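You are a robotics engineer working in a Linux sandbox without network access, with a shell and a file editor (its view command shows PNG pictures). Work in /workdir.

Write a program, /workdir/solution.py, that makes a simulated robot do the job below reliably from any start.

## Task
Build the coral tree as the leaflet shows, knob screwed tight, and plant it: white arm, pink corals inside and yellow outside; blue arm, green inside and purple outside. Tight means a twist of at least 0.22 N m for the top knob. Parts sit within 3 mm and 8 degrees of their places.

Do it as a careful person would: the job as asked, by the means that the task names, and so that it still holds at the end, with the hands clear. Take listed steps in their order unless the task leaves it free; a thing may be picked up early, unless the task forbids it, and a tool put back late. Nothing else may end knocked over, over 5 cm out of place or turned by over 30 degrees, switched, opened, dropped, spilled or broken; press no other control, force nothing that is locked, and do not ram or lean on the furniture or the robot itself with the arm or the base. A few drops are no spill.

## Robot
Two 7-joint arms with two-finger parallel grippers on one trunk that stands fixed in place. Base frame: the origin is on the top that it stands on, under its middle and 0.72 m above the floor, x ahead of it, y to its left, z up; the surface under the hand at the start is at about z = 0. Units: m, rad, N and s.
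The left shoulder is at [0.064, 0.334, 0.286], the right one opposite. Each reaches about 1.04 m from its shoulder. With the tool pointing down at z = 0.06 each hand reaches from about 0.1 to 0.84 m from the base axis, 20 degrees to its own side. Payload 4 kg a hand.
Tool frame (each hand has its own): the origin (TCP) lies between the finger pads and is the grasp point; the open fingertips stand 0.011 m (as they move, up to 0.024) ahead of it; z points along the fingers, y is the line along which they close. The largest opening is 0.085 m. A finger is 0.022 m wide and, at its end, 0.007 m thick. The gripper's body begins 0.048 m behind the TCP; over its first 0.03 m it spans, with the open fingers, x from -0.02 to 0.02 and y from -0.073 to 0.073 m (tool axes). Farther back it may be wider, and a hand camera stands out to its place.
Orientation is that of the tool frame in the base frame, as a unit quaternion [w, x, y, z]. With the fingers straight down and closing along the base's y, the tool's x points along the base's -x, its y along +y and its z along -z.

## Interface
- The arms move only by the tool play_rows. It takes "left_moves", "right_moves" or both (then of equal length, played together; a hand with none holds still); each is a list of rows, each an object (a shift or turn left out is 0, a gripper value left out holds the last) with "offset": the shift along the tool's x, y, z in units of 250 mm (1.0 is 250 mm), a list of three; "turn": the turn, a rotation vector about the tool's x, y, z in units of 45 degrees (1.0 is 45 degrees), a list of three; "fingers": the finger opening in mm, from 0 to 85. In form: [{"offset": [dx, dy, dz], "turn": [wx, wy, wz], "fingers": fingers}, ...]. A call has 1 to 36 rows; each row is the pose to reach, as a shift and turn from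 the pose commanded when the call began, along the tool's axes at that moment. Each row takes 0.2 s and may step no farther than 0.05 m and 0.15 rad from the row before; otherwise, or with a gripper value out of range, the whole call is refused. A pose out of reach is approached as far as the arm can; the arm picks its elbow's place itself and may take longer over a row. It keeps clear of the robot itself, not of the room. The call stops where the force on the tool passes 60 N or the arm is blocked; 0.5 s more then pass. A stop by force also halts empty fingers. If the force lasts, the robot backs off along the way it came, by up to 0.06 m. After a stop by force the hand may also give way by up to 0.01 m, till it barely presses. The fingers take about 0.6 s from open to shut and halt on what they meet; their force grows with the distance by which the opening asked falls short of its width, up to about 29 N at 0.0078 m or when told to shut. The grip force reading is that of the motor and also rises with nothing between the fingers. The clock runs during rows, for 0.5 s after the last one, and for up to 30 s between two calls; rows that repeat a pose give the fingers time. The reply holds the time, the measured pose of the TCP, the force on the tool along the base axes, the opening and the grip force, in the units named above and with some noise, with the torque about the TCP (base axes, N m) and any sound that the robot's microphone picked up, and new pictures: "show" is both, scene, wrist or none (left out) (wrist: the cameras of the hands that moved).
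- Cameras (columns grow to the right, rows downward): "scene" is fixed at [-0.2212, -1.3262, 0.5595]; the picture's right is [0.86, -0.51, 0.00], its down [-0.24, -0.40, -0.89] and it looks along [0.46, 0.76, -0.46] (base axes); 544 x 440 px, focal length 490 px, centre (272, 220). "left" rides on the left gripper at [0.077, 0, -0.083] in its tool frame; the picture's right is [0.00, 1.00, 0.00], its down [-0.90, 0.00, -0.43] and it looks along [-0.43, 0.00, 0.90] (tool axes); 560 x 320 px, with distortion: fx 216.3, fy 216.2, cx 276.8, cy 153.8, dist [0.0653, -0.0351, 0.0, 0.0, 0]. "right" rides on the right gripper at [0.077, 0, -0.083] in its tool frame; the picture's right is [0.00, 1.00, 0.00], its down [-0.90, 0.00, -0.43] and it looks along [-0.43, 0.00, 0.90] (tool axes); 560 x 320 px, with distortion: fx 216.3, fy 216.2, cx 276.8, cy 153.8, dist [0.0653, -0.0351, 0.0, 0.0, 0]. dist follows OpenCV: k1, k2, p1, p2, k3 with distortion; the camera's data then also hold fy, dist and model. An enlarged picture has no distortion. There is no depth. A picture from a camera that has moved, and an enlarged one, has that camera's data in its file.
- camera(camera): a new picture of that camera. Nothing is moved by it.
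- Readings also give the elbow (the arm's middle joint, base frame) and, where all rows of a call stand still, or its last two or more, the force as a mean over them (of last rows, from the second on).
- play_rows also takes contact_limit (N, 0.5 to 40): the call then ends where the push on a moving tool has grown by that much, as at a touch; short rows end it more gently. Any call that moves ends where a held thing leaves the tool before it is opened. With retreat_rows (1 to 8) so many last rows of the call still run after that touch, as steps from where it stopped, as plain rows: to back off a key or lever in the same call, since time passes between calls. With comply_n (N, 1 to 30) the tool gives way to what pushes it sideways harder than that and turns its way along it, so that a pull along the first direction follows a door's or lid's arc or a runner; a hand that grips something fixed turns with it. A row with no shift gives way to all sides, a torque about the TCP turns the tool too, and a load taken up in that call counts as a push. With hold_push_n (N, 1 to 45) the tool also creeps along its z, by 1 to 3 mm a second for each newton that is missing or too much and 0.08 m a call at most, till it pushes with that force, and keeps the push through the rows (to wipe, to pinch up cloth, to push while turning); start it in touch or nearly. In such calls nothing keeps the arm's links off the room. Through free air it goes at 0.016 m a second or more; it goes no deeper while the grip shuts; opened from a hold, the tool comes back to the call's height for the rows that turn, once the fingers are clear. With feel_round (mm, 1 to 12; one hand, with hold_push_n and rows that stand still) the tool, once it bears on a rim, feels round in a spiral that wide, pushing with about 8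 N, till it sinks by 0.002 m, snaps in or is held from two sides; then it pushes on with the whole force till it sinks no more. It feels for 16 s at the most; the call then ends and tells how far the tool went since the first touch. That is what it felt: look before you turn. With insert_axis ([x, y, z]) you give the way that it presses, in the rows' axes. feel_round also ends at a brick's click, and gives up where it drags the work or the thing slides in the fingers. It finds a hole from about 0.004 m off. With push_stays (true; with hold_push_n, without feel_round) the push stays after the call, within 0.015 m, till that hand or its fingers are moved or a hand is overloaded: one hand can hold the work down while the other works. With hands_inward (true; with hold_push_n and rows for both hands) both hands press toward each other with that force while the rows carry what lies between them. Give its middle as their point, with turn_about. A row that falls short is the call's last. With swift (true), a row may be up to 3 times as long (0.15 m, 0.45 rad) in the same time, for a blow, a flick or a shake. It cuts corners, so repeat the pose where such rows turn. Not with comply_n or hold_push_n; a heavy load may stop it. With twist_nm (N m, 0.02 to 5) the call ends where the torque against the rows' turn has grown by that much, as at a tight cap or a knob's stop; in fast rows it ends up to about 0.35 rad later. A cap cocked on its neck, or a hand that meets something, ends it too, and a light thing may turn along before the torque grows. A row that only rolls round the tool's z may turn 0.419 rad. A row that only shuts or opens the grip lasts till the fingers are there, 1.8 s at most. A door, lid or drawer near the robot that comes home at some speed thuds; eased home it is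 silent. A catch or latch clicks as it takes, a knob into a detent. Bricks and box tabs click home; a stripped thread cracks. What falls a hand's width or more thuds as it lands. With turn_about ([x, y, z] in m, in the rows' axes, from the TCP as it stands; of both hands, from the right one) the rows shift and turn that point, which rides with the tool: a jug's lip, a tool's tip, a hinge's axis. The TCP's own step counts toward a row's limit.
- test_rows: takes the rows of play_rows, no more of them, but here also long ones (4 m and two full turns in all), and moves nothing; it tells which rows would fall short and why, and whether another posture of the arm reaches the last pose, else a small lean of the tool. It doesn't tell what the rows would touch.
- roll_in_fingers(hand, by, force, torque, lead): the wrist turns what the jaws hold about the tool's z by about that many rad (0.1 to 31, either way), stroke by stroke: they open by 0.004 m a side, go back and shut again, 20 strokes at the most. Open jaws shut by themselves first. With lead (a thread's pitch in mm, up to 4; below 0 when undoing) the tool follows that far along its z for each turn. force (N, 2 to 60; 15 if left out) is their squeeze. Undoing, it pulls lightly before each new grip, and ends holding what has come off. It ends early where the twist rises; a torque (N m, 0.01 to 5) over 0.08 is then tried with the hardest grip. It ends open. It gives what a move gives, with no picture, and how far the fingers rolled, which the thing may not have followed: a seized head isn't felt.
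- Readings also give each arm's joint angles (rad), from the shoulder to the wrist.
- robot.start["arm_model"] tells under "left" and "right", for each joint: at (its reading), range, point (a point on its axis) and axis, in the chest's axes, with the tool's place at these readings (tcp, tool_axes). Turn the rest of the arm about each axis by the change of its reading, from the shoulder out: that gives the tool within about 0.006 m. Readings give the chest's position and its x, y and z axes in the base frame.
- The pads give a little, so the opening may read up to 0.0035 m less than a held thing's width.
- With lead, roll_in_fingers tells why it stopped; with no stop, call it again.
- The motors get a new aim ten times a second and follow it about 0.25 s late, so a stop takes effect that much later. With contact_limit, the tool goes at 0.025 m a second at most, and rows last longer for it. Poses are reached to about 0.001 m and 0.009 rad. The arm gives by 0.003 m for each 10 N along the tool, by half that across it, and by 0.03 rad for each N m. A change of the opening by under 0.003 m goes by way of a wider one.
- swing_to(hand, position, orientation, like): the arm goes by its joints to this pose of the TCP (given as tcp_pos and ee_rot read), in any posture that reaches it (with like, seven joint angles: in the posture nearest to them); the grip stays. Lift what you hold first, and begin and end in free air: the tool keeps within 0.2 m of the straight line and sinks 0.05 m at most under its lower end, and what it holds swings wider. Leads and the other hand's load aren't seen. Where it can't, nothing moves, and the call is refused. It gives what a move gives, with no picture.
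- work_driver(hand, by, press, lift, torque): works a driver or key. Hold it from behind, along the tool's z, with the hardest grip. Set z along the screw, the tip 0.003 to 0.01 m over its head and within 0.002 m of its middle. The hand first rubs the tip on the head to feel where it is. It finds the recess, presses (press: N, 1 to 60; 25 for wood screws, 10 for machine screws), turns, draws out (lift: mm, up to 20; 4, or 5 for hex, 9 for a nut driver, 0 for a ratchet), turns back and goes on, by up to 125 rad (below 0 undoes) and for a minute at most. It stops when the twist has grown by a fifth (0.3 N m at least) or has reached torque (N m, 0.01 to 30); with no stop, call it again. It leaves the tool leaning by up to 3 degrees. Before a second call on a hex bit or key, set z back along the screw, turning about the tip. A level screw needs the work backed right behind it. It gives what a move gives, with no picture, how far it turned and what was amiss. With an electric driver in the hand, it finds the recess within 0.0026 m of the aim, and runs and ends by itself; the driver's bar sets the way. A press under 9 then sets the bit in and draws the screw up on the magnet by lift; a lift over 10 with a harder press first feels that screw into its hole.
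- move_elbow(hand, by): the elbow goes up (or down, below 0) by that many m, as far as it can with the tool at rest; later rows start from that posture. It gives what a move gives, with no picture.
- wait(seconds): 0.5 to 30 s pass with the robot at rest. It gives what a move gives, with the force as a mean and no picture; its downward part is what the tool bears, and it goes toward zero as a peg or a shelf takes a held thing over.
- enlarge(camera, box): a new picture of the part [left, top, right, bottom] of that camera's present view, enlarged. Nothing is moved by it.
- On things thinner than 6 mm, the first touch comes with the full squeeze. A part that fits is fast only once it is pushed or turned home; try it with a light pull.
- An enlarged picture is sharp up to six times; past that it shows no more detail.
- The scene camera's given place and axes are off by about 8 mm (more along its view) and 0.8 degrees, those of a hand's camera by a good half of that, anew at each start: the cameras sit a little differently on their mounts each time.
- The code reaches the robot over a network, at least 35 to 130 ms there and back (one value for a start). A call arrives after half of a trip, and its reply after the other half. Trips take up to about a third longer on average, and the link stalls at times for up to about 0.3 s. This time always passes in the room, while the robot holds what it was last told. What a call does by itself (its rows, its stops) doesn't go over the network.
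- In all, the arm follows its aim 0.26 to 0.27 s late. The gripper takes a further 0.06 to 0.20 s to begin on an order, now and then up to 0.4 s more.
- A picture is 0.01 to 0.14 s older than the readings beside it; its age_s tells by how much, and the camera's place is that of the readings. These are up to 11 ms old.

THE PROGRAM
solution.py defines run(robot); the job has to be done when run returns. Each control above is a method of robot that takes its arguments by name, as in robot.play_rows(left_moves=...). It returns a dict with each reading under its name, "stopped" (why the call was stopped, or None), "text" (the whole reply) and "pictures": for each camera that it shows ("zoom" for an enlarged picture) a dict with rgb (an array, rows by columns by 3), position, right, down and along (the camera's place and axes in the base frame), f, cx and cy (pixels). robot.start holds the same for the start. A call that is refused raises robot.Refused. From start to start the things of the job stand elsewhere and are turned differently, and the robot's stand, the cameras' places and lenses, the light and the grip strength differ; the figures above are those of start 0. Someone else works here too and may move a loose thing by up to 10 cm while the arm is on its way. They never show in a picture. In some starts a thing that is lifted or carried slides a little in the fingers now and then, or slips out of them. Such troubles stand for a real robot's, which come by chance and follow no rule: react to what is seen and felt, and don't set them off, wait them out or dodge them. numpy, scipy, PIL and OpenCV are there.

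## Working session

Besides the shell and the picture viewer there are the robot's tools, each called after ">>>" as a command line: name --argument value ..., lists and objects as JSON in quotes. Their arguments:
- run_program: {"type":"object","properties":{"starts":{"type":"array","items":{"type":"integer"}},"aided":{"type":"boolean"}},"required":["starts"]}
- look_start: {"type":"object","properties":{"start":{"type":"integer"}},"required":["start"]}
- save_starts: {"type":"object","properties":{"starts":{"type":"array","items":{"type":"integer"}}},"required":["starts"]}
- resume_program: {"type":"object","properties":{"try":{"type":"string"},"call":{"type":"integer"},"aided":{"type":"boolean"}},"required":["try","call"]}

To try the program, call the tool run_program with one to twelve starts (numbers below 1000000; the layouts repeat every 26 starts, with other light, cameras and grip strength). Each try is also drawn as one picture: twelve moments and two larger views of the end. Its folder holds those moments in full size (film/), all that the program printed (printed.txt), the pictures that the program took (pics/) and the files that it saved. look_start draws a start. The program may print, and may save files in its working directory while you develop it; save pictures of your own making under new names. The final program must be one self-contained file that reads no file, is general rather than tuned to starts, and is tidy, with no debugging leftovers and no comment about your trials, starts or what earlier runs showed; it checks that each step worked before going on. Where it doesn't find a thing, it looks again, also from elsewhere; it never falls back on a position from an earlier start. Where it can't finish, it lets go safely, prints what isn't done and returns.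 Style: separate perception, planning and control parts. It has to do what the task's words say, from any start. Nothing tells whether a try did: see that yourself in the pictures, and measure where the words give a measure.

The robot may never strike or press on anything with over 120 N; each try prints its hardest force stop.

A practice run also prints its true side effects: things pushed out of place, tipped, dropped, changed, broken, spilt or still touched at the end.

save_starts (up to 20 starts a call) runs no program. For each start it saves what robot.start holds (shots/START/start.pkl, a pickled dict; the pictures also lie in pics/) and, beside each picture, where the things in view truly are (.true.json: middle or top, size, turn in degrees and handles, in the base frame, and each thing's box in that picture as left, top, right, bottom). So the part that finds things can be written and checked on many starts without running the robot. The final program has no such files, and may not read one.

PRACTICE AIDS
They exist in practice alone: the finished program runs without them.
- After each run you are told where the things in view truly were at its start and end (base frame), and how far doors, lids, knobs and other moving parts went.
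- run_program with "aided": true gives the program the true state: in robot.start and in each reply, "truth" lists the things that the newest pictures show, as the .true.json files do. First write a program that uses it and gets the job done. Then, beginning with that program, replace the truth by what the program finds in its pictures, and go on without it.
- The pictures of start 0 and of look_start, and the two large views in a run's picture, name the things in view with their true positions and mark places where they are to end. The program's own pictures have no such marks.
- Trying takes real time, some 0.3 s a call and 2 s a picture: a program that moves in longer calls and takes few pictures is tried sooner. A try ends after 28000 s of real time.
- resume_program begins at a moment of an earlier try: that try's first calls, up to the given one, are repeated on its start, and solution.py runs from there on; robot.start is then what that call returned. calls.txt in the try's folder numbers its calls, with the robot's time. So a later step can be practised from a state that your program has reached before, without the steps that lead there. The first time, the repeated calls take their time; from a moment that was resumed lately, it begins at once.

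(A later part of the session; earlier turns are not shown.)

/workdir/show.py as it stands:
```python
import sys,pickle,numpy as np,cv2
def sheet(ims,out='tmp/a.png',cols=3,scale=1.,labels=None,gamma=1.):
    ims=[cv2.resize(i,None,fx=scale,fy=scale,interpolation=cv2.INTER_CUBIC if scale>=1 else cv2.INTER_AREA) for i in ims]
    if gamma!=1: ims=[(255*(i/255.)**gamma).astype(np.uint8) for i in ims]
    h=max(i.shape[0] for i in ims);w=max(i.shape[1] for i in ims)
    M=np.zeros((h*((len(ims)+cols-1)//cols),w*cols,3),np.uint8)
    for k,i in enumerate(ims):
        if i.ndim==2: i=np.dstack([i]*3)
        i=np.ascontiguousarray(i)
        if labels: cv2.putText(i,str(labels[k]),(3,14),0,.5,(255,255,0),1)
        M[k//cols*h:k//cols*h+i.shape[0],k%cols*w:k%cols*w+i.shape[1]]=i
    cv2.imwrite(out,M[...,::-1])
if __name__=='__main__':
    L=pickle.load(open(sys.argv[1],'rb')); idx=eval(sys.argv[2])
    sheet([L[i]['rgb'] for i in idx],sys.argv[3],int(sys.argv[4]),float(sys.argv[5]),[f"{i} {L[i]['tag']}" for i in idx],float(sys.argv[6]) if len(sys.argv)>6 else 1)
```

View /workdir/tmp/a.png

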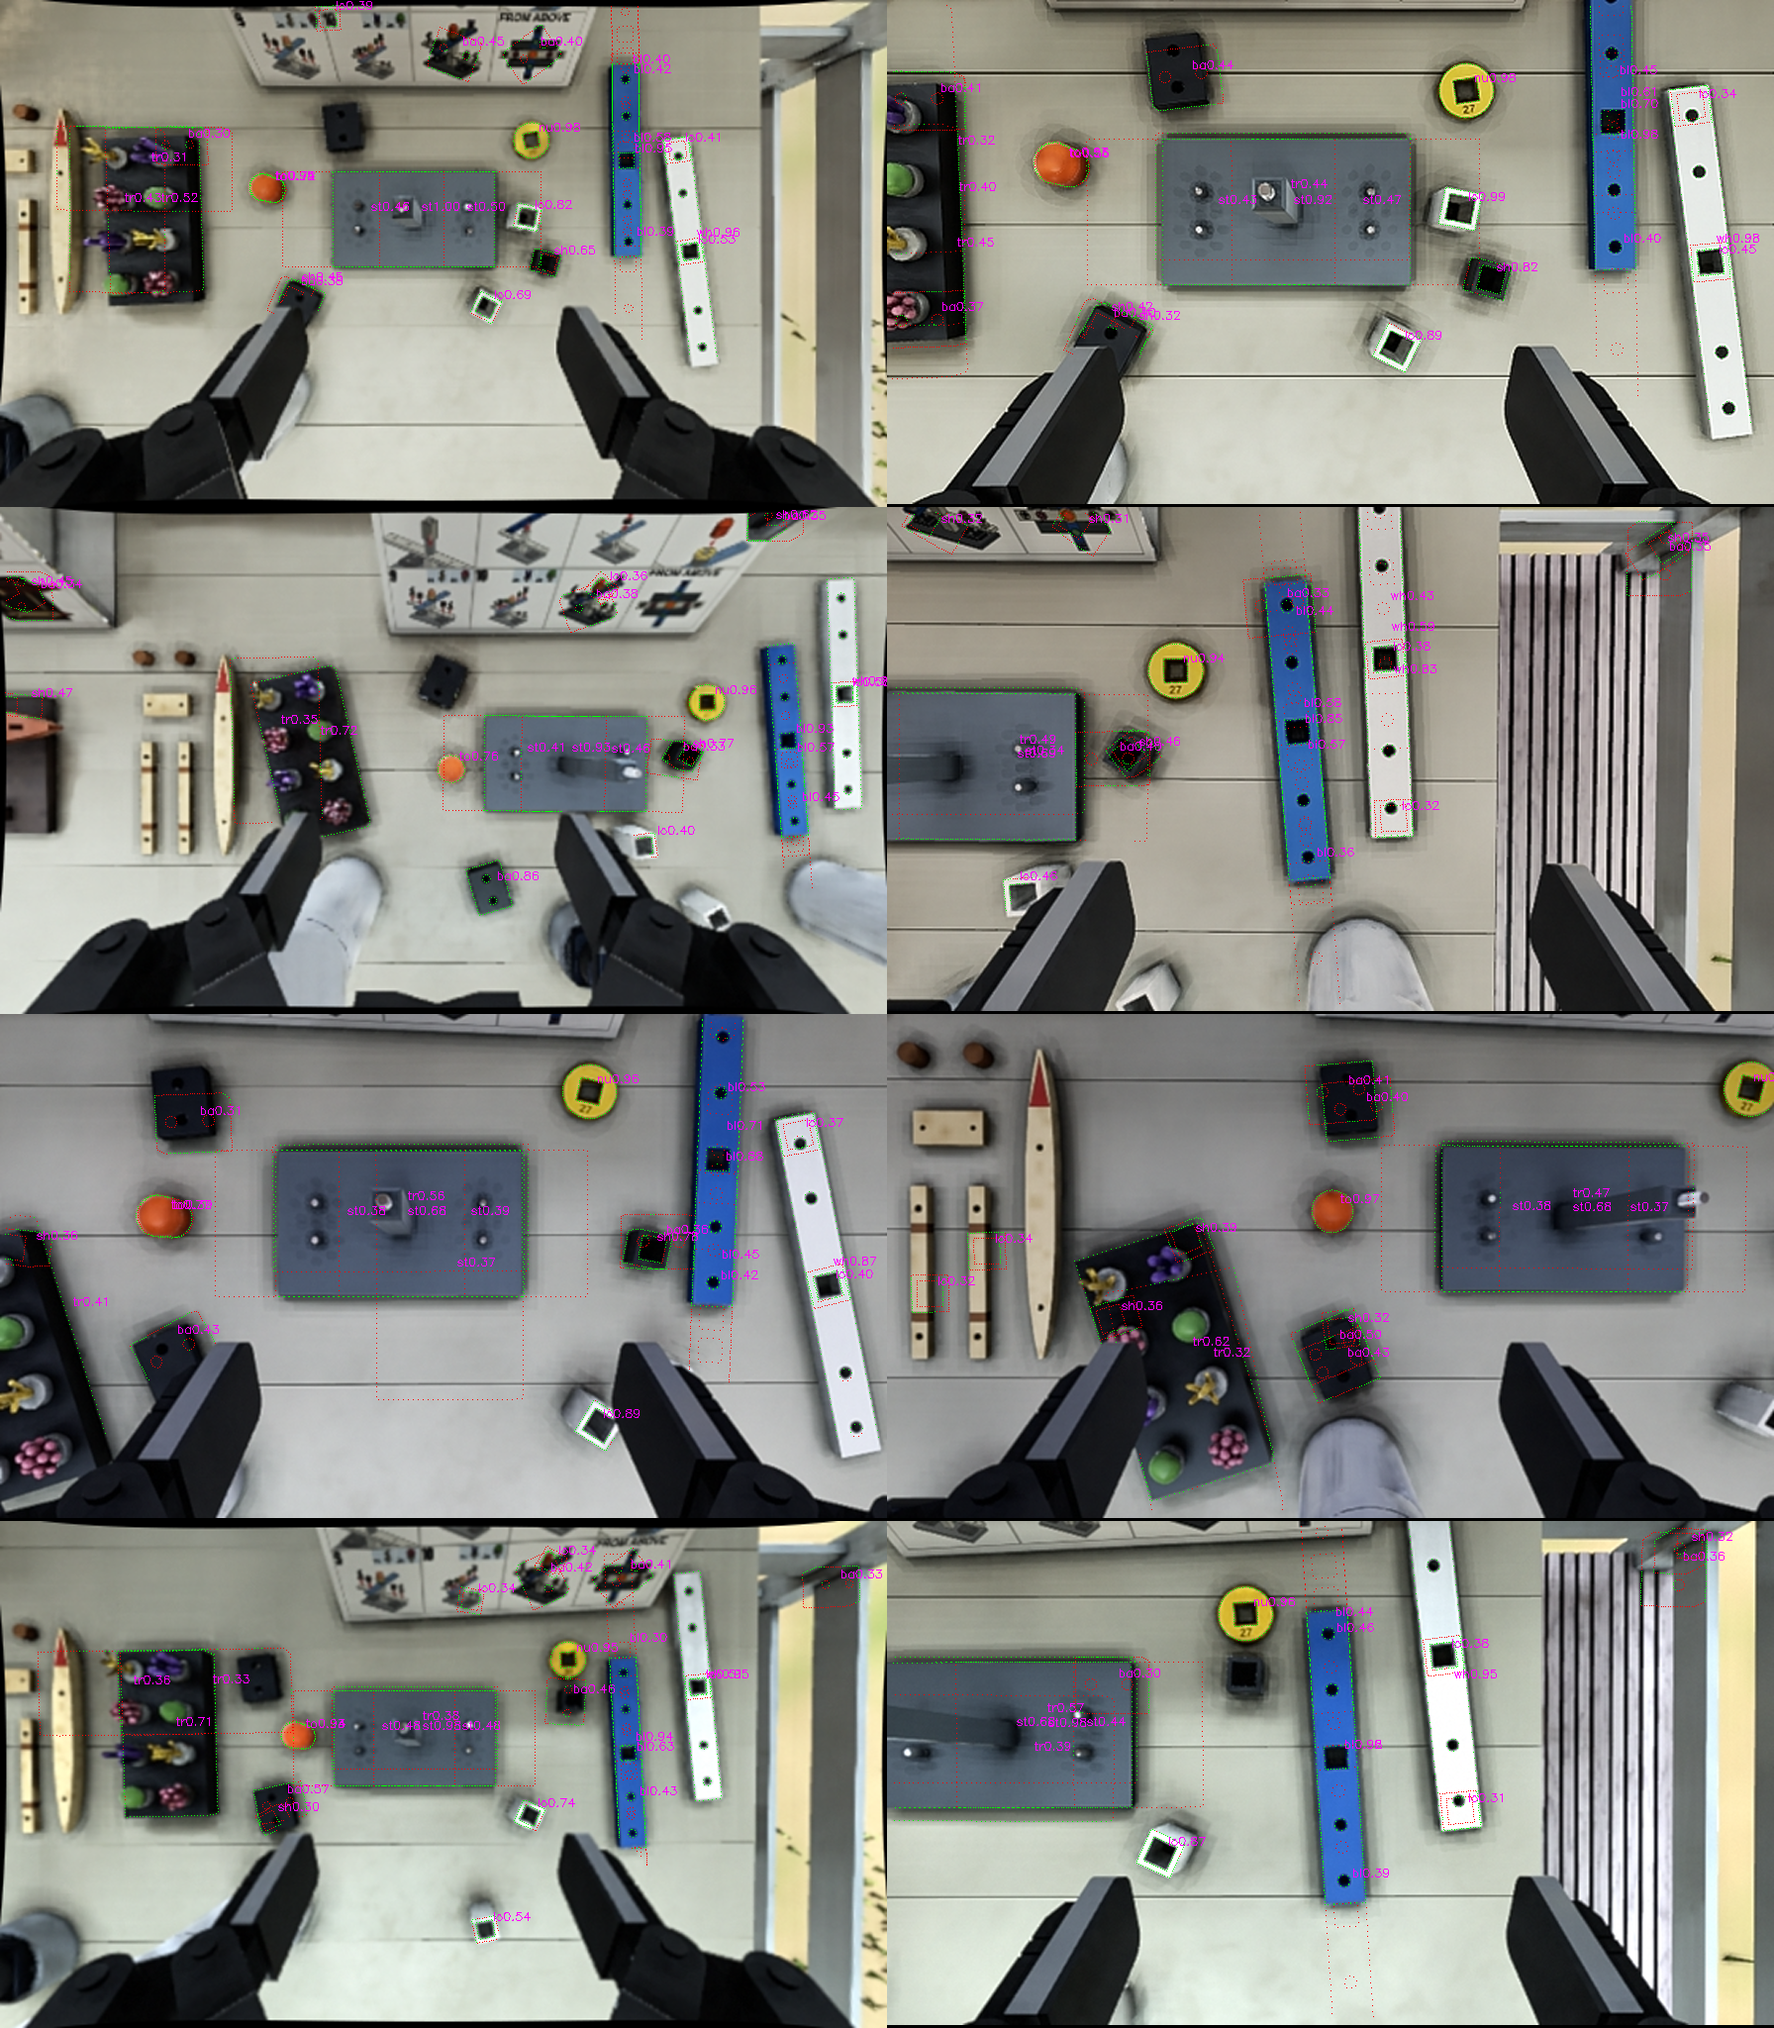

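```bash
cd /workdir && ls && cat src/1_geometry.py && cat build.py dev.py
```

```text
ba0.py
build.py
core.py
dev.py
mont.py
pics
rect.py
runs
shots
show.py
solution.py
src
start0
t1.py
tmp
xlib.py
"""Builds the coral tree as its leaflet shows, screws the knob tight and plants the corals.

The file has six parts: geometry, the kit, perception, planning, control and the job itself.
Poses are 4 x 4 matrices in the base frame unless said otherwise; units are m, rad, N and N m.
"""
import itertools
from dataclasses import dataclass, field

import cv2
import numpy as np
from scipy.optimize import least_squares
from scipy.spatial.transform import Rotation

# ======================================================================================
# Geometry
# ======================================================================================

X, Y, Z = np.eye(3)
DEGREE = np.pi / 180


def frame(position=(0, 0, 0), rotation=None):
    pose = np.eye(4)
    pose[:3, 3] = position
    if rotation is not None:
        pose[:3, :3] = rotation
    return pose


def shift(x=0.0, y=0.0, z=0.0):
    return frame((x, y, z))


def turn(vector):
    return frame(rotation=cv2.Rodrigues(np.asarray(vector, float))[0])


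def twist(six):
    """The pose given by a shift and a rotation vector."""
    return frame(six[:3]) @ turn(six[3:])


def on_table(x, y, yaw=0.0, z=0.0):
    return twist((x, y, z, 0, 0, yaw))


def inverse(pose):
    return frame(-pose[:3, 3] @ pose[:3, :3], pose[:3, :3].T)


def apply(pose, points):
    return np.asarray(points) @ pose[:3, :3].T + pose[:3, 3]


def rotation_vector(pose):
    return Rotation.from_matrix(pose[:3, :3]).as_rotvec()


def distance(a, b):
    return float(np.linalg.norm(a[:3, 3] - b[:3, 3]))


def angle(a, b):
    return float(np.arccos(np.clip((np.sum(a[:3, :3] * b[:3, :3]) - 1) / 2, -1, 1)))


def between(a, b, share):
    step = inverse(a) @ b
    return a @ twist(np.r_[step[:3, 3], rotation_vector(step)] * share)


def pointing_down(yaw, tilt=0.0):
    """Tool axes with the fingers down; a positive tilt brings the camera over the fingertips."""
    return turn(Z * yaw) @ turn(Y * (np.pi + tilt))


def ring(radius, z, x=0.0, y=0.0, corners=24):
    a = np.arange(corners) * 2 * np.pi / corners
    return np.c_[x + radius * np.cos(a), y + radius * np.sin(a), np.full(corners, z)]


def rectangle(length, width, z):
    return np.array([(a * length / 2, b * width / 2, z) for a, b in ((1, 1), (-1, 1), (-1, -1), (1, -1))])


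def ball(centre, radius):
    k = np.arange(160) + 0.5
    z = 1 - k / 80
    flat = np.sqrt(1 - z * z)
    return np.add(centre, radius * np.c_[flat * np.cos(2.39996 * k), flat * np.sin(2.39996 * k), z])


class Solid:
    """A box or an upright cylinder, kept as ten planes so that many are tested at once."""

    NORMALS = np.vstack([ring(1, 0, corners=8), Z, -Z])

    def __init__(self, pose, size, is_round=False):
        self.pose, self.size, self.is_round = pose, np.array(size, float), is_round
        reach = np.abs(self.NORMALS) @ self.size / 2
        if is_round:
            reach[:8] = self.size[0] / 2
        normals = self.NORMALS @ pose[:3, :3].T
        self.planes = np.c_[normals, -reach - normals @ pose[:3, 3]].astype(np.float32)
        half = np.abs(pose[:3, :3]) @ self.size / 2
        self.low, self.high = pose[:3, 3] - half, pose[:3, 3] + half

    def moved(self, pose):
        return Solid(pose @ self.pose, self.size, self.is_round)

    def gap(self, points):
        """A lower bound of each point's distance; below zero inside."""
        flat = np.reshape(points, (-1, 3)).astype(np.float32)
        return (self.planes[:, :3] @ flat.T + self.planes[:, 3:]).max(0).reshape(np.shape(points)[:-1])

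    def spheres(self, largest=0.010):
        """Rows of (x, y, z, radius) that fill the solid."""
        radius = min(largest, self.size.min() / 2)
        room = self.size / 2 - radius
        axes = [np.linspace(-r, r, int(np.ceil(2 * r / (1.6 * radius) - 1e-6)) + 1) for r in room]
        centres = np.array(list(itertools.product(*axes)))
        if self.is_round:
            out = np.linalg.norm(centres[:, :2], axis=1, keepdims=True)
            centres[:, :2] *= np.minimum(1, room[0] / (out + 1e-9))
        return np.c_[apply(self.pose, centres), np.full(len(centres), radius)]


def block(xs, ys, zs):
    spans = np.array([xs, ys, zs], float)
    return Solid(frame(spans.mean(1)), np.ptp(spans, axis=1))


def slab(length, width, foot, top, x=0.0, y=0.0, is_round=False):
    return Solid(shift(x, y, (foot + top) / 2), (length, width, top - foot), is_round)


def cylinder(diameter, foot, top, x=0.0, y=0.0):
    return slab(diameter, diameter, foot, top, x, y, is_round=True)


def hidden(eye, points, solids, margin=0.0):
    """For each point, whether one of the solids, grown by the margin, stands between it and the eye."""
    if not solids or not len(points):
        return np.zeros(len(points), bool)
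    planes = np.array([s.planes for s in solids], float)
    at_eye = (planes[..., :3] @ eye + planes[..., 3] - margin)[..., None]
    slope = planes[..., :3] @ (points - eye).T + 1e-12
    crossing = -at_eye / slope
    enter = np.where(slope < 0, crossing, 0).max(1)
    leave = np.where(slope > 0, crossing, 1).min(1)
    return (np.maximum(enter, 0) < np.minimum(leave, 0.985)).any(0)

import glob,sys
src=''.join(open(f).read() for f in sorted(glob.glob('/workdir/src/[0-9]_*.py'))).rstrip('\n')+'\n'
open('/workdir/core.py','w').write(src)
for extra in sys.argv[1:]:
    src+='\n\n'+open(extra).read()
open('/workdir/solution.py','w').write(src)
import pickle,time,json,glob,sys
from core import *
from show import sheet
np.set_printoptions(precision=2,suppress=True,linewidth=200)
NOM=frame((.077,0,-.083),Rotation.from_matrix(np.array([[0,1,0],[-.9023,0,-.4311],[-.4311,0,.9023]]).T).as_matrix())
def mkview(p,cam):
    tool=camera_place(p)@inverse(NOM); f,k,b=hand_shape(p['opening'])
    return View(p,cam,tool,[s.moved(tool) for s in f+k])
def draw(view,items,scale=1):
    im=cv2.resize(view.raw,None,fx=scale,fy=scale,interpolation=cv2.INTER_CUBIC)
    for name,s in items:
        for e in s.edges:
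            if e.view is not view or not len(e.points): continue
            uv=view.project(apply(s.pose,e.points))
            for u,w in zip(uv,e.strength*(abs(e.misses(s.pose))<1.5)):
                u=np.round((u+.5)*scale-.5).astype(int)
                if 0<=u[1]<im.shape[0] and 0<=u[0]<im.shape[1]: im[u[1],u[0]]=(0,255,0) if w>.5 else (255,0,0)
            cv2.putText(im,'%s%.2f'%(name,s.quality),tuple((uv.mean(0)*scale).astype(int)+(8,-8)),0,.4,(255,0,255),1)
    return im
KINDS=[STAND,TRAY,WEIGHT,SHORT_COLLAR,LONG_COLLAR,WHITE_ARM,BLUE_ARM,TAG,KNOB]
```

```bash
cd /workdir && cat src/2_kit.py && cat src/3_perception.py
```

```text
# ======================================================================================
# The kit, the leaflet's steps and the shape of the hand
# ======================================================================================


@dataclass(eq=False)
class Contour:
    """A convex shape whose outline shows in a picture: the cue is higher inside than outside."""
    corners: np.ndarray
    cue: str
    facing: np.ndarray = None       # set for a flat shape, which is seen from this side only
    is_hole: bool = False


@dataclass(eq=False)
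class Kind:
    """A kind of thing. Its frame lies in the middle of its body's underside, x along the long side."""
    name: str
    size: tuple                     # of the body, which is what the fingers hold
    colour: str
    contours: list
    fits: int = 2                   # in how many turns about z it fits its seat; 0 for any
    is_round: bool = False
    extras: list = field(default_factory=list)      # solids besides the body
    peg: float = 0.0                # length of the peg under the body

    def __post_init__(self):
        self.solids = [slab(*self.size[:2], 0, self.size[2], is_round=self.is_round)] + self.extras
        self.middle = Z * self.size[2] / 2
        self.radius = max(np.linalg.norm(c.corners - self.middle, axis=1).max() for c in self.contours)


def through_holes(height, square=True, round_at=(), radius=0.0055):
    holes = []
    for z, facing in ((height, Z), (0.0, -Z)):
        shapes = [rectangle(0.021, 0.021, z)] * square + [ring(radius, z, x) for x in round_at]
        holes += [Contour(shape, "dark", facing, is_hole=True) for shape in shapes]
    return holes


def bright_part(name, size, colour, fits, round_at=(), is_round=False):
    """A part whose top face stands out from its shaded sides."""
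    faces = [Contour(ring(size[0] / 2, z, corners=36) if is_round else rectangle(*size[:2], z), colour, facing)
             for z, facing in ((size[2], Z), (0.0, -Z))]
    return Kind(name, size, colour, faces + through_holes(size[2], True, round_at), fits, is_round)


def dark_part(name, size, fits, holes):
    """A part of which the silhouette stands out."""
    corners = np.vstack([rectangle(size[0] - 0.0006, size[1] - 0.0006, z) for z in (0.0003, size[2] - 0.0003)])
    return Kind(name, size, "dark", [Contour(corners, "dark")] + holes, fits)


def coral(colour, height, limbs):
    """A grey disc with a peg below and coloured limbs above, each (start, end, radius) in mm."""
    contours = [Contour(np.vstack([ball(a, r), ball(b, r)]) / 1000, colour) for a, b, r in limbs]
    contours.append(Contour(np.vstack([ring(0.0137, 0.0005), ring(0.0137, 0.0075)]), "white"))
    return Kind(colour + " coral", (0.028, 0.028, 0.008), colour, contours, 0, True,
                [cylinder(0.027, 0.010, height), cylinder(0.010, -0.016, 0)], peg=0.016)


PLATE_TOP, POST_TOP, STUD_TOP, PIN_TOP = 0.012, 0.168, 0.185, 0.033
PINS = [(x, y) for x in (-0.072, 0.072) for y in (-0.016, 0.016)]
TRAY_HOLES = [shift(x, y, 0.022) for x in (-0.081, -0.027, 0.027, 0.081) for y in (-0.028, 0.028)]

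STAND = Kind("stand", (0.22, 0.13, PLATE_TOP), "slate",
             [Contour(rectangle(0.219, 0.129, PLATE_TOP - 0.0003), "slate", Z)],
             extras=[slab(0.02, 0.02, 0, POST_TOP), cylinder(0.009, POST_TOP, STUD_TOP)]
             + [cylinder(0.009, 0, PIN_TOP, x, y) for x, y in PINS])
TRAY = dark_part("tray", (0.22, 0.11, 0.022), 2, [])
WEIGHT = dark_part("ballast weight", (0.06, 0.048, 0.016), 2, through_holes(0.016, False, (-0.016, 0.016), 0.005))
SHORT_COLLAR = dark_part("short collar", (0.03, 0.03, 0.025), 4, through_holes(0.025))
LONG_COLLAR = bright_part("long collar", (0.03, 0.03, 0.05), "white", 4)
WHITE_ARM = bright_part("white arm", (0.31, 0.036, 0.012), "white", 2, (-0.13, -0.08, 0.08, 0.13))
BLUE_ARM = bright_part("blue arm", (0.26, 0.036, 0.012), "blue", 2, (-0.11, -0.06, 0.06, 0.11))
TAG = bright_part("number tag", (0.048, 0.048, 0.008), "yellow", 4, is_round=True)
KNOB = Kind("top knob", (0.036, 0.036, 0.035), "orange",
            [Contour(np.vstack([ring(0.0177, 0.0), ring(0.0177, 0.026), ring(0.011, 0.035)]), "orange")], 0, True)
PINK = coral("pink", 0.038, [((0, 0, 21), (0, 0, 24), 13.5)])
GREEN = coral("green", 0.030, [((0, 0, 17), (0, 0, 18), 12)])
YELLOW = coral("yellow", 0.053, [((0, 0, 8), (0, 0, 50), 3)])
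PURPLE = coral("purple", 0.045, [((0, 0, 8), (0, 0, 40), 8)])


def fingertip(opening):
    """How far the fingertips stand ahead of the TCP: they move on an arc."""
    return 0.05715 * np.sqrt(1 - ((opening / 2 - 0.0052) / 0.05715) ** 2) - 0.0327


def hand_shape(opening):
    """The hand in the tool frame, as three lists of solids: fingers, knuckles, and all behind them."""
    half, tip = opening / 2, fingertip(opening)
    fingers, knuckles = [], []
    for side in (-1, 1):
        fingers += [block((-0.011, 0.011), side * np.add(half, (0, 0.007)), (tip - 0.038, tip)),
                    block((-0.009, 0.009), side * np.add(half, (0.005, 0.0145)), (tip - 0.038, tip - 0.008))]
        knuckles += [block((-0.019, 0.019), side * np.add(half, (0, 0.034)), (tip - 0.054, tip - 0.036)),
                     block((-0.020, 0.020), (side * 0.3 * half, side * min(half + 0.046, 0.075)), (-0.056, tip - 0.050))]
    behind = [block((-0.020, 0.020), (-0.073, 0.073), (-0.100, -0.048)),        # body
              block((-0.055, -0.031), (-0.013, 0.013), (-0.126, -0.084)),       # cable socket
              block((0.067, 0.102), (-0.014, 0.014), (-0.119, -0.083)),         # hand camera
              block((0.036, 0.072), (-0.010, 0.010), (-0.128, -0.098)),         # its stalk
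              block((0.038, 0.081), (-0.047, 0.047), (-0.178, -0.142)),         # housing on the wrist
              cylinder(0.080, -0.150, -0.086)]                                  # coupling
    return fingers, knuckles, behind


# ======================================================================================
# Perception
# ======================================================================================

# For each cue: its weights on red, green and blue, and the relative step at a clear edge.
CUES = {
    "white": ((0.33, 0.34, 0.33), 0.22),
    "dark": ((-0.33, -0.34, -0.33), 0.45),
    "slate": ((-1, 0, 1), 0.14),
    "blue": ((-1, 0, 1), 0.5),
    "yellow": ((0.5, 0.5, -1), 0.4),
    "orange": ((1, -0.7, -0.3), 0.5),
    "pink": ((0.8, -1, 0.2), 0.25),
    "green": ((-0.5, 1, -0.5), 0.25),
    "purple": ((0.4, -1, 0.6), 0.25),
}


class Camera:
    """What has been learnt of a hand's camera: its true seat on its mount, and its colour cast."""

    def __init__(self):
        self.error = np.zeros(6)
        self.gains = np.ones(3, np.float32)
        self.is_calibrated = False


class View:
    """An undistorted picture of a hand's camera."""

    def __init__(self, picture, camera, tool, hand_solids):
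        self.camera, self.tool, self.hand_solids = camera, tool, hand_solids
        self.raw = picture["rgb"]
        self.given = camera_place(picture)
        self.focal, self.centre = picture["f"], np.array([picture["cx"], picture["cy"]])
        self.size = np.array(self.raw.shape[1::-1])
        self._images = {}
        self.refresh()

    def refresh(self):
        """Takes over the camera's newest calibration."""
        self.pose = self.given @ twist(self.camera.error)
        self.eye = self.pose[:3, 3]
        self.rgb = self.raw.astype(np.float32) * self.camera.gains
        self._images.clear()

    def project(self, points, pose=None):
        pose = self.pose if pose is None else pose
        local = (points - pose[:3, 3]) @ pose[:3, :3]
        return self.centre + self.focal * local[..., :2] / np.maximum(local[..., 2:], 1e-3)

    def scale(self, point):
        """Pixels for each metre at that point."""
        return self.focal / max((point - self.eye) @ self.pose[:3, 2], 0.02)

    def contains(self, pixels, border=3):
        return ((pixels >= border) & (pixels < self.size - 1 - border)).all(-1)

    def cue(self, name, blur=0.7):
        key = (name, round(blur, 1))
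        if key not in self._images:
            self._images[key] = cv2.GaussianBlur(self.rgb @ np.float32(CUES[name][0]), (0, 0), key[1])
        return self._images[key]

    def steps(self, name, blur):
        """The cue's gradient, scaled so that a clear edge has a length of one."""
        key = (name, round(blur, 1), "steps")
        if key not in self._images:
            cue = self.cue(name, blur)
            gradient = np.dstack([cv2.Sobel(cue, -1, 1, 0), cv2.Sobel(cue, -1, 0, 1)]) / 8
            gain = 2.2 * np.hypot(blur, 1.0) / CUES[name][1] / (self.cue("white", blur) + 15)
            self._images[key] = (gradient * gain[..., None]).astype(np.float32)
        return self._images[key]

    def mask(self, solids):
        """The pixels that these solids cover."""
        mask = np.zeros(self.raw.shape[:2], np.uint8)
        for solid in solids:
            corners = apply(solid.pose, np.vstack([rectangle(1, 1, z) for z in (-0.5, 0.5)]) * solid.size)
            if ((corners - self.eye) @ self.pose[:3, 2]).min() > 0.005:
                cv2.fillConvexPoly(mask, cv2.convexHull(self.project(corners).astype(np.int32)), 1)
        return mask > 0

    def table_colour(self):
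        """The commonest colour that is not dark, which is that of the table in a wide view."""
        if "table" not in self._images:
            pixels = self.rgb[~self.mask(self.hand_solids)][::7]
            light = pixels.mean(1)
            low, high = np.percentile(light, (40, 80))
            self._images["table"] = np.median(pixels[(light >= low) & (light <= high)], axis=0)
        return self._images["table"]

    def likeness(self, colour):
        """For each pixel, from 0 to 1, how well it goes with that colour."""
        def ramp(value, low, high):
            return np.clip((value - low) / (high - low), 0, 1)

        def over(a, b):
            return (a - b) / (a + b + 12)

        r, g, b = cv2.split(self.rgb)
        light = (r + g + b) / self.table_colour().sum()
        rules = {
            "white": lambda: ramp(light, 0.3, 1.3) * ramp(abs(over(r, b)), 0.3, 0.15),
            "dark": lambda: ramp(light, 0.8, 0.4),
            "slate": lambda: ramp(over(b, r), 0.04, 0.1) * ramp(over(b, r), 0.4, 0.3) * ramp(light, 0.2, 0.35),
            "blue": lambda: ramp(over(b, r), 0.25, 0.4) * ramp(over(g, r), 0.05, 0.15),
            "yellow": lambda: ramp(over(g, b), 0.16, 0.3) * ramp(over(r, g), 0.3, 0.2) * ramp(over(r, g), -0.06, 0),
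            "orange": lambda: ramp(over(r, g), 0.2, 0.35) * ramp(over(g, b), 0.0, 0.12),
            "pink": lambda: ramp(over(r, g), 0.08, 0.16) * ramp(over(b, g), 0.0, 0.05) * ramp(over(r, b), -0.03, 0.03),
            "green": lambda: ramp(over(g, r), 0.04, 0.1) * ramp(over(g, b), 0.04, 0.12),
            "purple": lambda: ramp(over(b, g), 0.18, 0.3) * ramp(over(r, g), 0.02, 0.08) * ramp(over(b, r), 0.05, 0.15),
        }
        return rules[colour]().astype(np.float32)


def camera_place(picture):
    axes = np.array([picture["right"], picture["down"], picture["along"]]).T
    return frame(picture["position"], Rotation.from_matrix(axes).as_matrix())


def sample(image, pixels):
    """The image's values at a two-dimensional array of pixel positions."""
    return cv2.remap(image, pixels.astype(np.float32), None, cv2.INTER_LINEAR, borderMode=cv2.BORDER_REPLICATE)


def outline(view, kind, pose, blockers, count=160):
    """Points on the kind's contours that the view would show, in the kind's frame.

    Gives the points, their inward normals in the picture, their contours' numbers, and the share in sight.
    """
    eye = apply(inverse(pose), view.eye)
    loops = []
    for number, contour in enumerate(kind.contours):
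        sight = eye - contour.corners.mean(0)
        if contour.facing is None or sight @ contour.facing > 0.15 * np.linalg.norm(sight):
            pixels = view.project(apply(pose, contour.corners))
            order = cv2.convexHull(pixels.astype(np.float32), returnPoints=False)[:, 0]
            order = np.r_[order, order[0]]
            along = np.r_[0, np.cumsum(np.linalg.norm(np.diff(pixels[order], axis=0), axis=1) + 1e-9)]
            loops.append((number, contour.corners[order], pixels[order], along))
    spacing = np.clip(sum(loop[3][-1] for loop in loops) / count, 1.5, 10)
    points, normals, numbers = [np.zeros((0, 3))], [np.zeros((0, 2))], [np.zeros(0, int)]
    for number, corners, pixels, along in loops:
        n = int(np.clip(along[-1] / spacing, 8, 600))
        at = (np.arange(n) + 0.5) * along[-1] / n
        side = np.searchsorted(along, at) - 1
        length = np.diff(along)[side, None]
        points.append(corners[side] + (corners[side + 1] - corners[side]) * (at - along[side])[:, None] / length)
        normals.append((pixels[side + 1] - pixels[side])[:, ::-1] * (-1, 1) / length)
        numbers.append(np.full(n, number))
    points, normals, numbers = map(np.concatenate, (points, normals, numbers))
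    placed = apply(pose, points)
    seen = view.contains(view.project(placed))
    seen[seen] = ~hidden(view.eye, placed[seen], view.hand_solids + list(blockers), 0.0015)
    return points[seen], normals[seen], numbers[seen], seen.mean() if len(seen) else 0.0


@dataclass(eq=False)
class Edges:
    """Edges found in a view, each with the point of the kind's contours that it belongs to."""
    view: View
    points: np.ndarray
    normals: np.ndarray
    numbers: np.ndarray
    pixels: np.ndarray
    strength: np.ndarray
    in_sight: float

    def misses(self, pose, camera_pose=None):
        """By how many pixels each point lies inside its edge."""
        return ((self.view.project(apply(pose, self.points), camera_pose) - self.pixels) * self.normals).sum(1)


def find_edges(view, kind, pose, blockers, reach):
    """Looks across each contour, `reach` to either side, for the step in the contour's cue."""
    points, normals, numbers, in_sight = outline(view, kind, pose, blockers)
    pixels = view.project(apply(pose, points))
    strength = np.zeros(len(points))
    span = max(2.0, reach * view.scale(apply(pose, kind.middle)))
    offsets = np.arange(-np.ceil(span) - 2.5, np.ceil(span) + 2.6, 0.5)
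    for number in np.unique(numbers):
        cue, mine = kind.contours[number].cue, numbers == number
        lines = pixels[mine, None] + normals[mine, None] * offsets[:, None]
        aside = normals[mine, None, ::-1] * (1.2, -1.2)
        profile = sum(sample(view.cue(cue), lines + k * aside) for k in (-1, 0, 1)) / 3
        light = sample(view.cue("white"), lines)[:, 5:-5]
        slope = profile[:, 6:-2] - profile[:, 2:-6]
        before, here, after = slope[:, :-2], slope[:, 1:-1], slope[:, 2:]
        contrast = (profile[:, 10:] - profile[:, :-10]) / (light + 15) / CUES[cue][1]
        contrast = np.where((here >= before) & (here > after) & (here > 0), contrast, 0)
        best = np.argmax(contrast * np.exp(-(offsets[5:-5] / span) ** 2), axis=1)
        at = (np.arange(len(best)), best)
        fine = 0.25 * (after[at] - before[at]) / np.maximum(2 * here[at] - before[at] - after[at], 1e-6)
        pixels[mine] += normals[mine] * (offsets[5:-5][best] + np.clip(fine, -0.25, 0.25))[:, None]
        strength[mine] = np.clip((contrast[at] - 0.2) / 0.6, 0, 1)
    return Edges(view, points, normals, numbers, pixels, strength, in_sight)


@dataclass(eq=False)
class Sighting:
    pose: np.ndarray
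    quality: float          # the share of the contours in sight that lies on edges
    edges: list

    @property
    def in_sight(self):
        return max(e.in_sight for e in self.edges)


PLANAR = (0.02, 0.02, 0, 0, 0, 0.5)


def refine(views, kind, pose, blockers=(), plane=None, freedom=PLANAR, reaches=(0.003, 0.0015, 0.001)):
    """Fits the kind's contours to the edges near them.

    `freedom` tells how far the thing may shift along and turn about the axes of `plane`, by default the table's.
    """
    plane = frame(apply(pose, kind.middle)) if plane is None else plane
    moves = np.diag(freedom)[np.nonzero(freedom)]
    local = inverse(plane) @ pose
    amounts = np.zeros(len(moves))
    scales = [view.scale(plane[:3, 3]) for view in views]
    tolerances = [max(0.7, 0.0003 * scale) for scale in scales]
    for reach in reaches:
        edges = [find_edges(view, kind, pose, blockers, reach) for view in views]
        strength = np.concatenate([e.strength for e in edges])

        def misses(values):
            moved = plane @ twist(values @ moves) @ local
            return np.concatenate([e.misses(moved) / t for e, t in zip(edges, tolerances)])

        for softness in (reach / 0.0007, 1.5, 1.0):
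            now = misses(amounts)
            slopes = np.array([(misses(amounts + d) - now) / 1e-3 for d in np.eye(len(moves)) * 1e-3])
            weighted = slopes * strength / (1 + (now / softness) ** 2)
            amounts -= np.linalg.solve(weighted @ slopes.T + 10 * np.eye(len(moves)), weighted @ now + 10 * amounts)
        pose = plane @ twist(amounts @ moves) @ local
    quality = np.mean(strength * np.exp(-(misses(amounts) / 2) ** 2)) if len(strength) >= 12 else 0.0
    return Sighting(pose, float(quality), edges)


def search(view, kind, pose, spread, turns, blockers=(), plane=None):
    """The pose that suits the view best among shifts of up to `spread` in the plane and those turns in it."""
    plane = frame(apply(pose, kind.middle)) if plane is None else plane
    scale = view.scale(plane[:3, 3])
    step = max(spread / 8, 0.001, 1.2 / scale)
    line = np.arange(-np.ceil(spread / step), np.ceil(spread / step) + 1) * step
    shifts = np.array(list(itertools.product(line, line))) @ plane[:3, :2].T
    best = (-np.inf, pose)
    for by in turns:
        turned = plane @ turn(Z * by) @ inverse(plane) @ pose
        points, normals, numbers, _ = outline(view, kind, turned, blockers, 80)
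        total = np.zeros(len(shifts))
        for number in np.unique(numbers):
            mine = numbers == number
            pixels = view.project(apply(turned, points[mine]) + shifts[:, None])
            steps = sample(view.steps(kind.contours[number].cue, max(0.7, 0.45 * step * scale)), pixels)
            across = (steps * normals[mine]).sum(-1)
            along = abs(steps[..., 0] * normals[mine, 1] - steps[..., 1] * normals[mine, 0])
            total += (np.tanh(np.maximum(across - 0.5 * along, 0) * 0.8) * view.contains(pixels)).sum(1)
        score = total / (len(points) + 5) - 0.02 * np.linalg.norm(shifts, axis=1) / spread
        if score.max() > best[0]:
            best = (score.max(), frame(shifts[score.argmax()]) @ turned)
    return best[1]


def turns_within(kind, limit):
    """Turns of up to `limit` to either side, close enough to each other for a search."""
    n = int(np.ceil(limit / min(0.003 / kind.radius, 0.12)))
    return sorted(np.linspace(-limit, limit, 2 * n + 1), key=abs)


def locate(view, kind, pose, blockers=(), spread=0.010, swivel=0.1, plane=None):
    """Finds a thing that is near that pose."""
    rough = search(view, kind, pose, spread, turns_within(kind, swivel), blockers, plane)
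    return refine([view], kind, rough, blockers, plane)


def colour_share(view, kind, pose):
    """How well the pixels within the kind's outline go with its colour."""
    inside = np.zeros(view.raw.shape[:2], np.uint8)
    eye = apply(inverse(pose), view.eye)
    for contour in kind.contours:
        faces_us = contour.facing is None or (eye - contour.corners[0]) @ contour.facing > 0
        if faces_us and (contour.is_hole or contour.cue == kind.colour):
            hull = cv2.convexHull(np.round(view.project(apply(pose, contour.corners))).astype(np.int32))
            cv2.fillConvexPoly(inside, hull, 0 if contour.is_hole else 1)
    inside = (inside > 0) & ~view.mask(view.hand_solids)
    return float(view.likeness(kind.colour)[inside].mean()) if inside.any() else 0.0


def table_map(view, image, height, cell, blockers=()):
    """The image as seen from straight above, for things of that height: (map, where it is valid, cell places)."""
    xs = np.arange(-0.12, 0.66, cell)
    ys = view.eye[1] + np.arange(-0.66, 0.66, cell)
    places = np.dstack(np.meshgrid(xs, ys) + (np.full((len(ys), len(xs)), height),))
    pixels = view.project(places)
    valid = view.contains(pixels) & (sample(view.mask(view.hand_solids + list(blockers)).astype(np.float32), pixels) == 0)
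    left, top, width, rows = cv2.boundingRect(valid.astype(np.uint8))
    part = np.s_[top:top + max(rows, 1), left:left + max(width, 1)]
    return sample(image, pixels[part]), valid[part], places[part]


def stencil(kind, pose, cell):
    """A filter that answers to the kind's colour within its outline from above, and not around it or in its holes."""
    half = int((kind.radius + 0.012) / cell)
    body, holes = np.zeros((2, 2 * half + 1, 2 * half + 1), np.uint8)
    for contour in kind.contours:
        if contour.is_hole or contour.cue == kind.colour:
            corners = (apply(pose, contour.corners) - apply(pose, kind.middle))[:, :2] / cell + half
            cv2.fillConvexPoly(holes if contour.is_hole else body,
                               cv2.convexHull(np.round(corners * 16).astype(np.int32)), 1, shift=4)
    holes = cv2.erode(holes, np.ones((2, 2), np.uint8)) * (kind.colour != "dark")
    around = cv2.dilate(body, np.ones((2 * int(0.008 / cell) + 1,) * 2, np.uint8)) - body
    face = body * (1 - holes)
    hole_weight = 0.6 if holes.sum() > 4 else 0.0
    return (face / face.sum() - hole_weight * holes / max(holes.sum(), 1)
            - (1 - hole_weight) * around / around.sum()).astype(np.float32)


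def detect(view, kind, blockers=(), rest=np.eye(4), most=5):
    """Sightings of the kind anywhere in a wide view, lying on the table in the pose `rest` turned about z."""
    cell = 0.002 if kind.radius < 0.05 else 0.004
    middle = apply(rest, kind.middle)
    height = kind.solids[0].moved(rest).high[2] if kind.contours[0].facing is not None else middle[2]
    likeness, valid, places = table_map(view, view.likeness(kind.colour), height, cell, blockers)
    if valid.sum() < 100:
        return []
    likeness = np.where(valid, likeness, np.median(likeness[valid]))
    period = 2 * np.pi / (kind.fits or 24) if rest[2, 2] > 0.99 else 2 * np.pi
    yaws = np.linspace(0, period, int(np.ceil(period / min(0.012 / kind.radius, 0.27))), endpoint=False)
    answers = np.array([cv2.filter2D(likeness, -1, stencil(kind, turn(Z * yaw) @ rest, cell),
                                     borderType=cv2.BORDER_REPLICATE) for yaw in yaws])
    best = answers.max(0) * valid
    sightings = []
    for _ in range(most):
        at = np.unravel_index(best.argmax(), best.shape)
        if best[at] < 0.15:
            break
        best[np.linalg.norm(places - places[at], axis=2) < max(0.02, kind.size[1] / 2)] = 0
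        pose = on_table(*places[at][:2], yaws[answers[:, at[0], at[1]].argmax()]) @ shift(*-middle[:2]) @ rest
        swivel = np.pi / 4 if kind is TAG else period / len(yaws)
        seen = locate(view, kind, pose, blockers, 3 * cell, swivel)
        seen.quality *= min(1.0, colour_share(view, kind, seen.pose) / 0.55) * min(1.0, seen.in_sight / 0.7)
        sightings.append(seen)
    return sorted(sightings, key=lambda s: -s.quality)


def calibrate(camera, groups):
    """Finds the camera's seat on its mount from things seen in several views; each group is one thing's sightings.

    Gives the things' poses, and for each sighting how far its edges lie off.
    """
    starts = [max(group, key=lambda s: s.quality).pose for group in groups]
    expected = np.array([0.004, 0.004, 0.008, 0.008, 0.008, 0.008])

    def poses_of(values):
        return [pose @ on_table(*own[:3]) for pose, own in zip(starts, values[6:].reshape(-1, 4))]

    def misses(values):
        seat, rows = twist(values[:6]), []
        for group, pose, swell in zip(groups, poses_of(values), values[9::4]):
            for sighting in group:
                edges = sighting.edges[0]
                off = edges.misses(pose, edges.view.given @ seat) / edges.view.scale(pose[:3, 3]) + swell
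                rows.append(off[edges.strength > 0.6])
        return rows

    def costs(values):
        return np.concatenate([np.concatenate(misses(values)) / 0.0004, values[:6] / expected, values[9::4] / 0.0003])

    guess = np.r_[camera.error, np.zeros(4 * len(groups))]
    values = least_squares(costs, guess, loss="soft_l1", x_scale=1e-3, max_nfev=40).x
    camera.error = values[:6]
    return poses_of(values), [np.percentile(abs(row), 70) for row in misses(values)]
```

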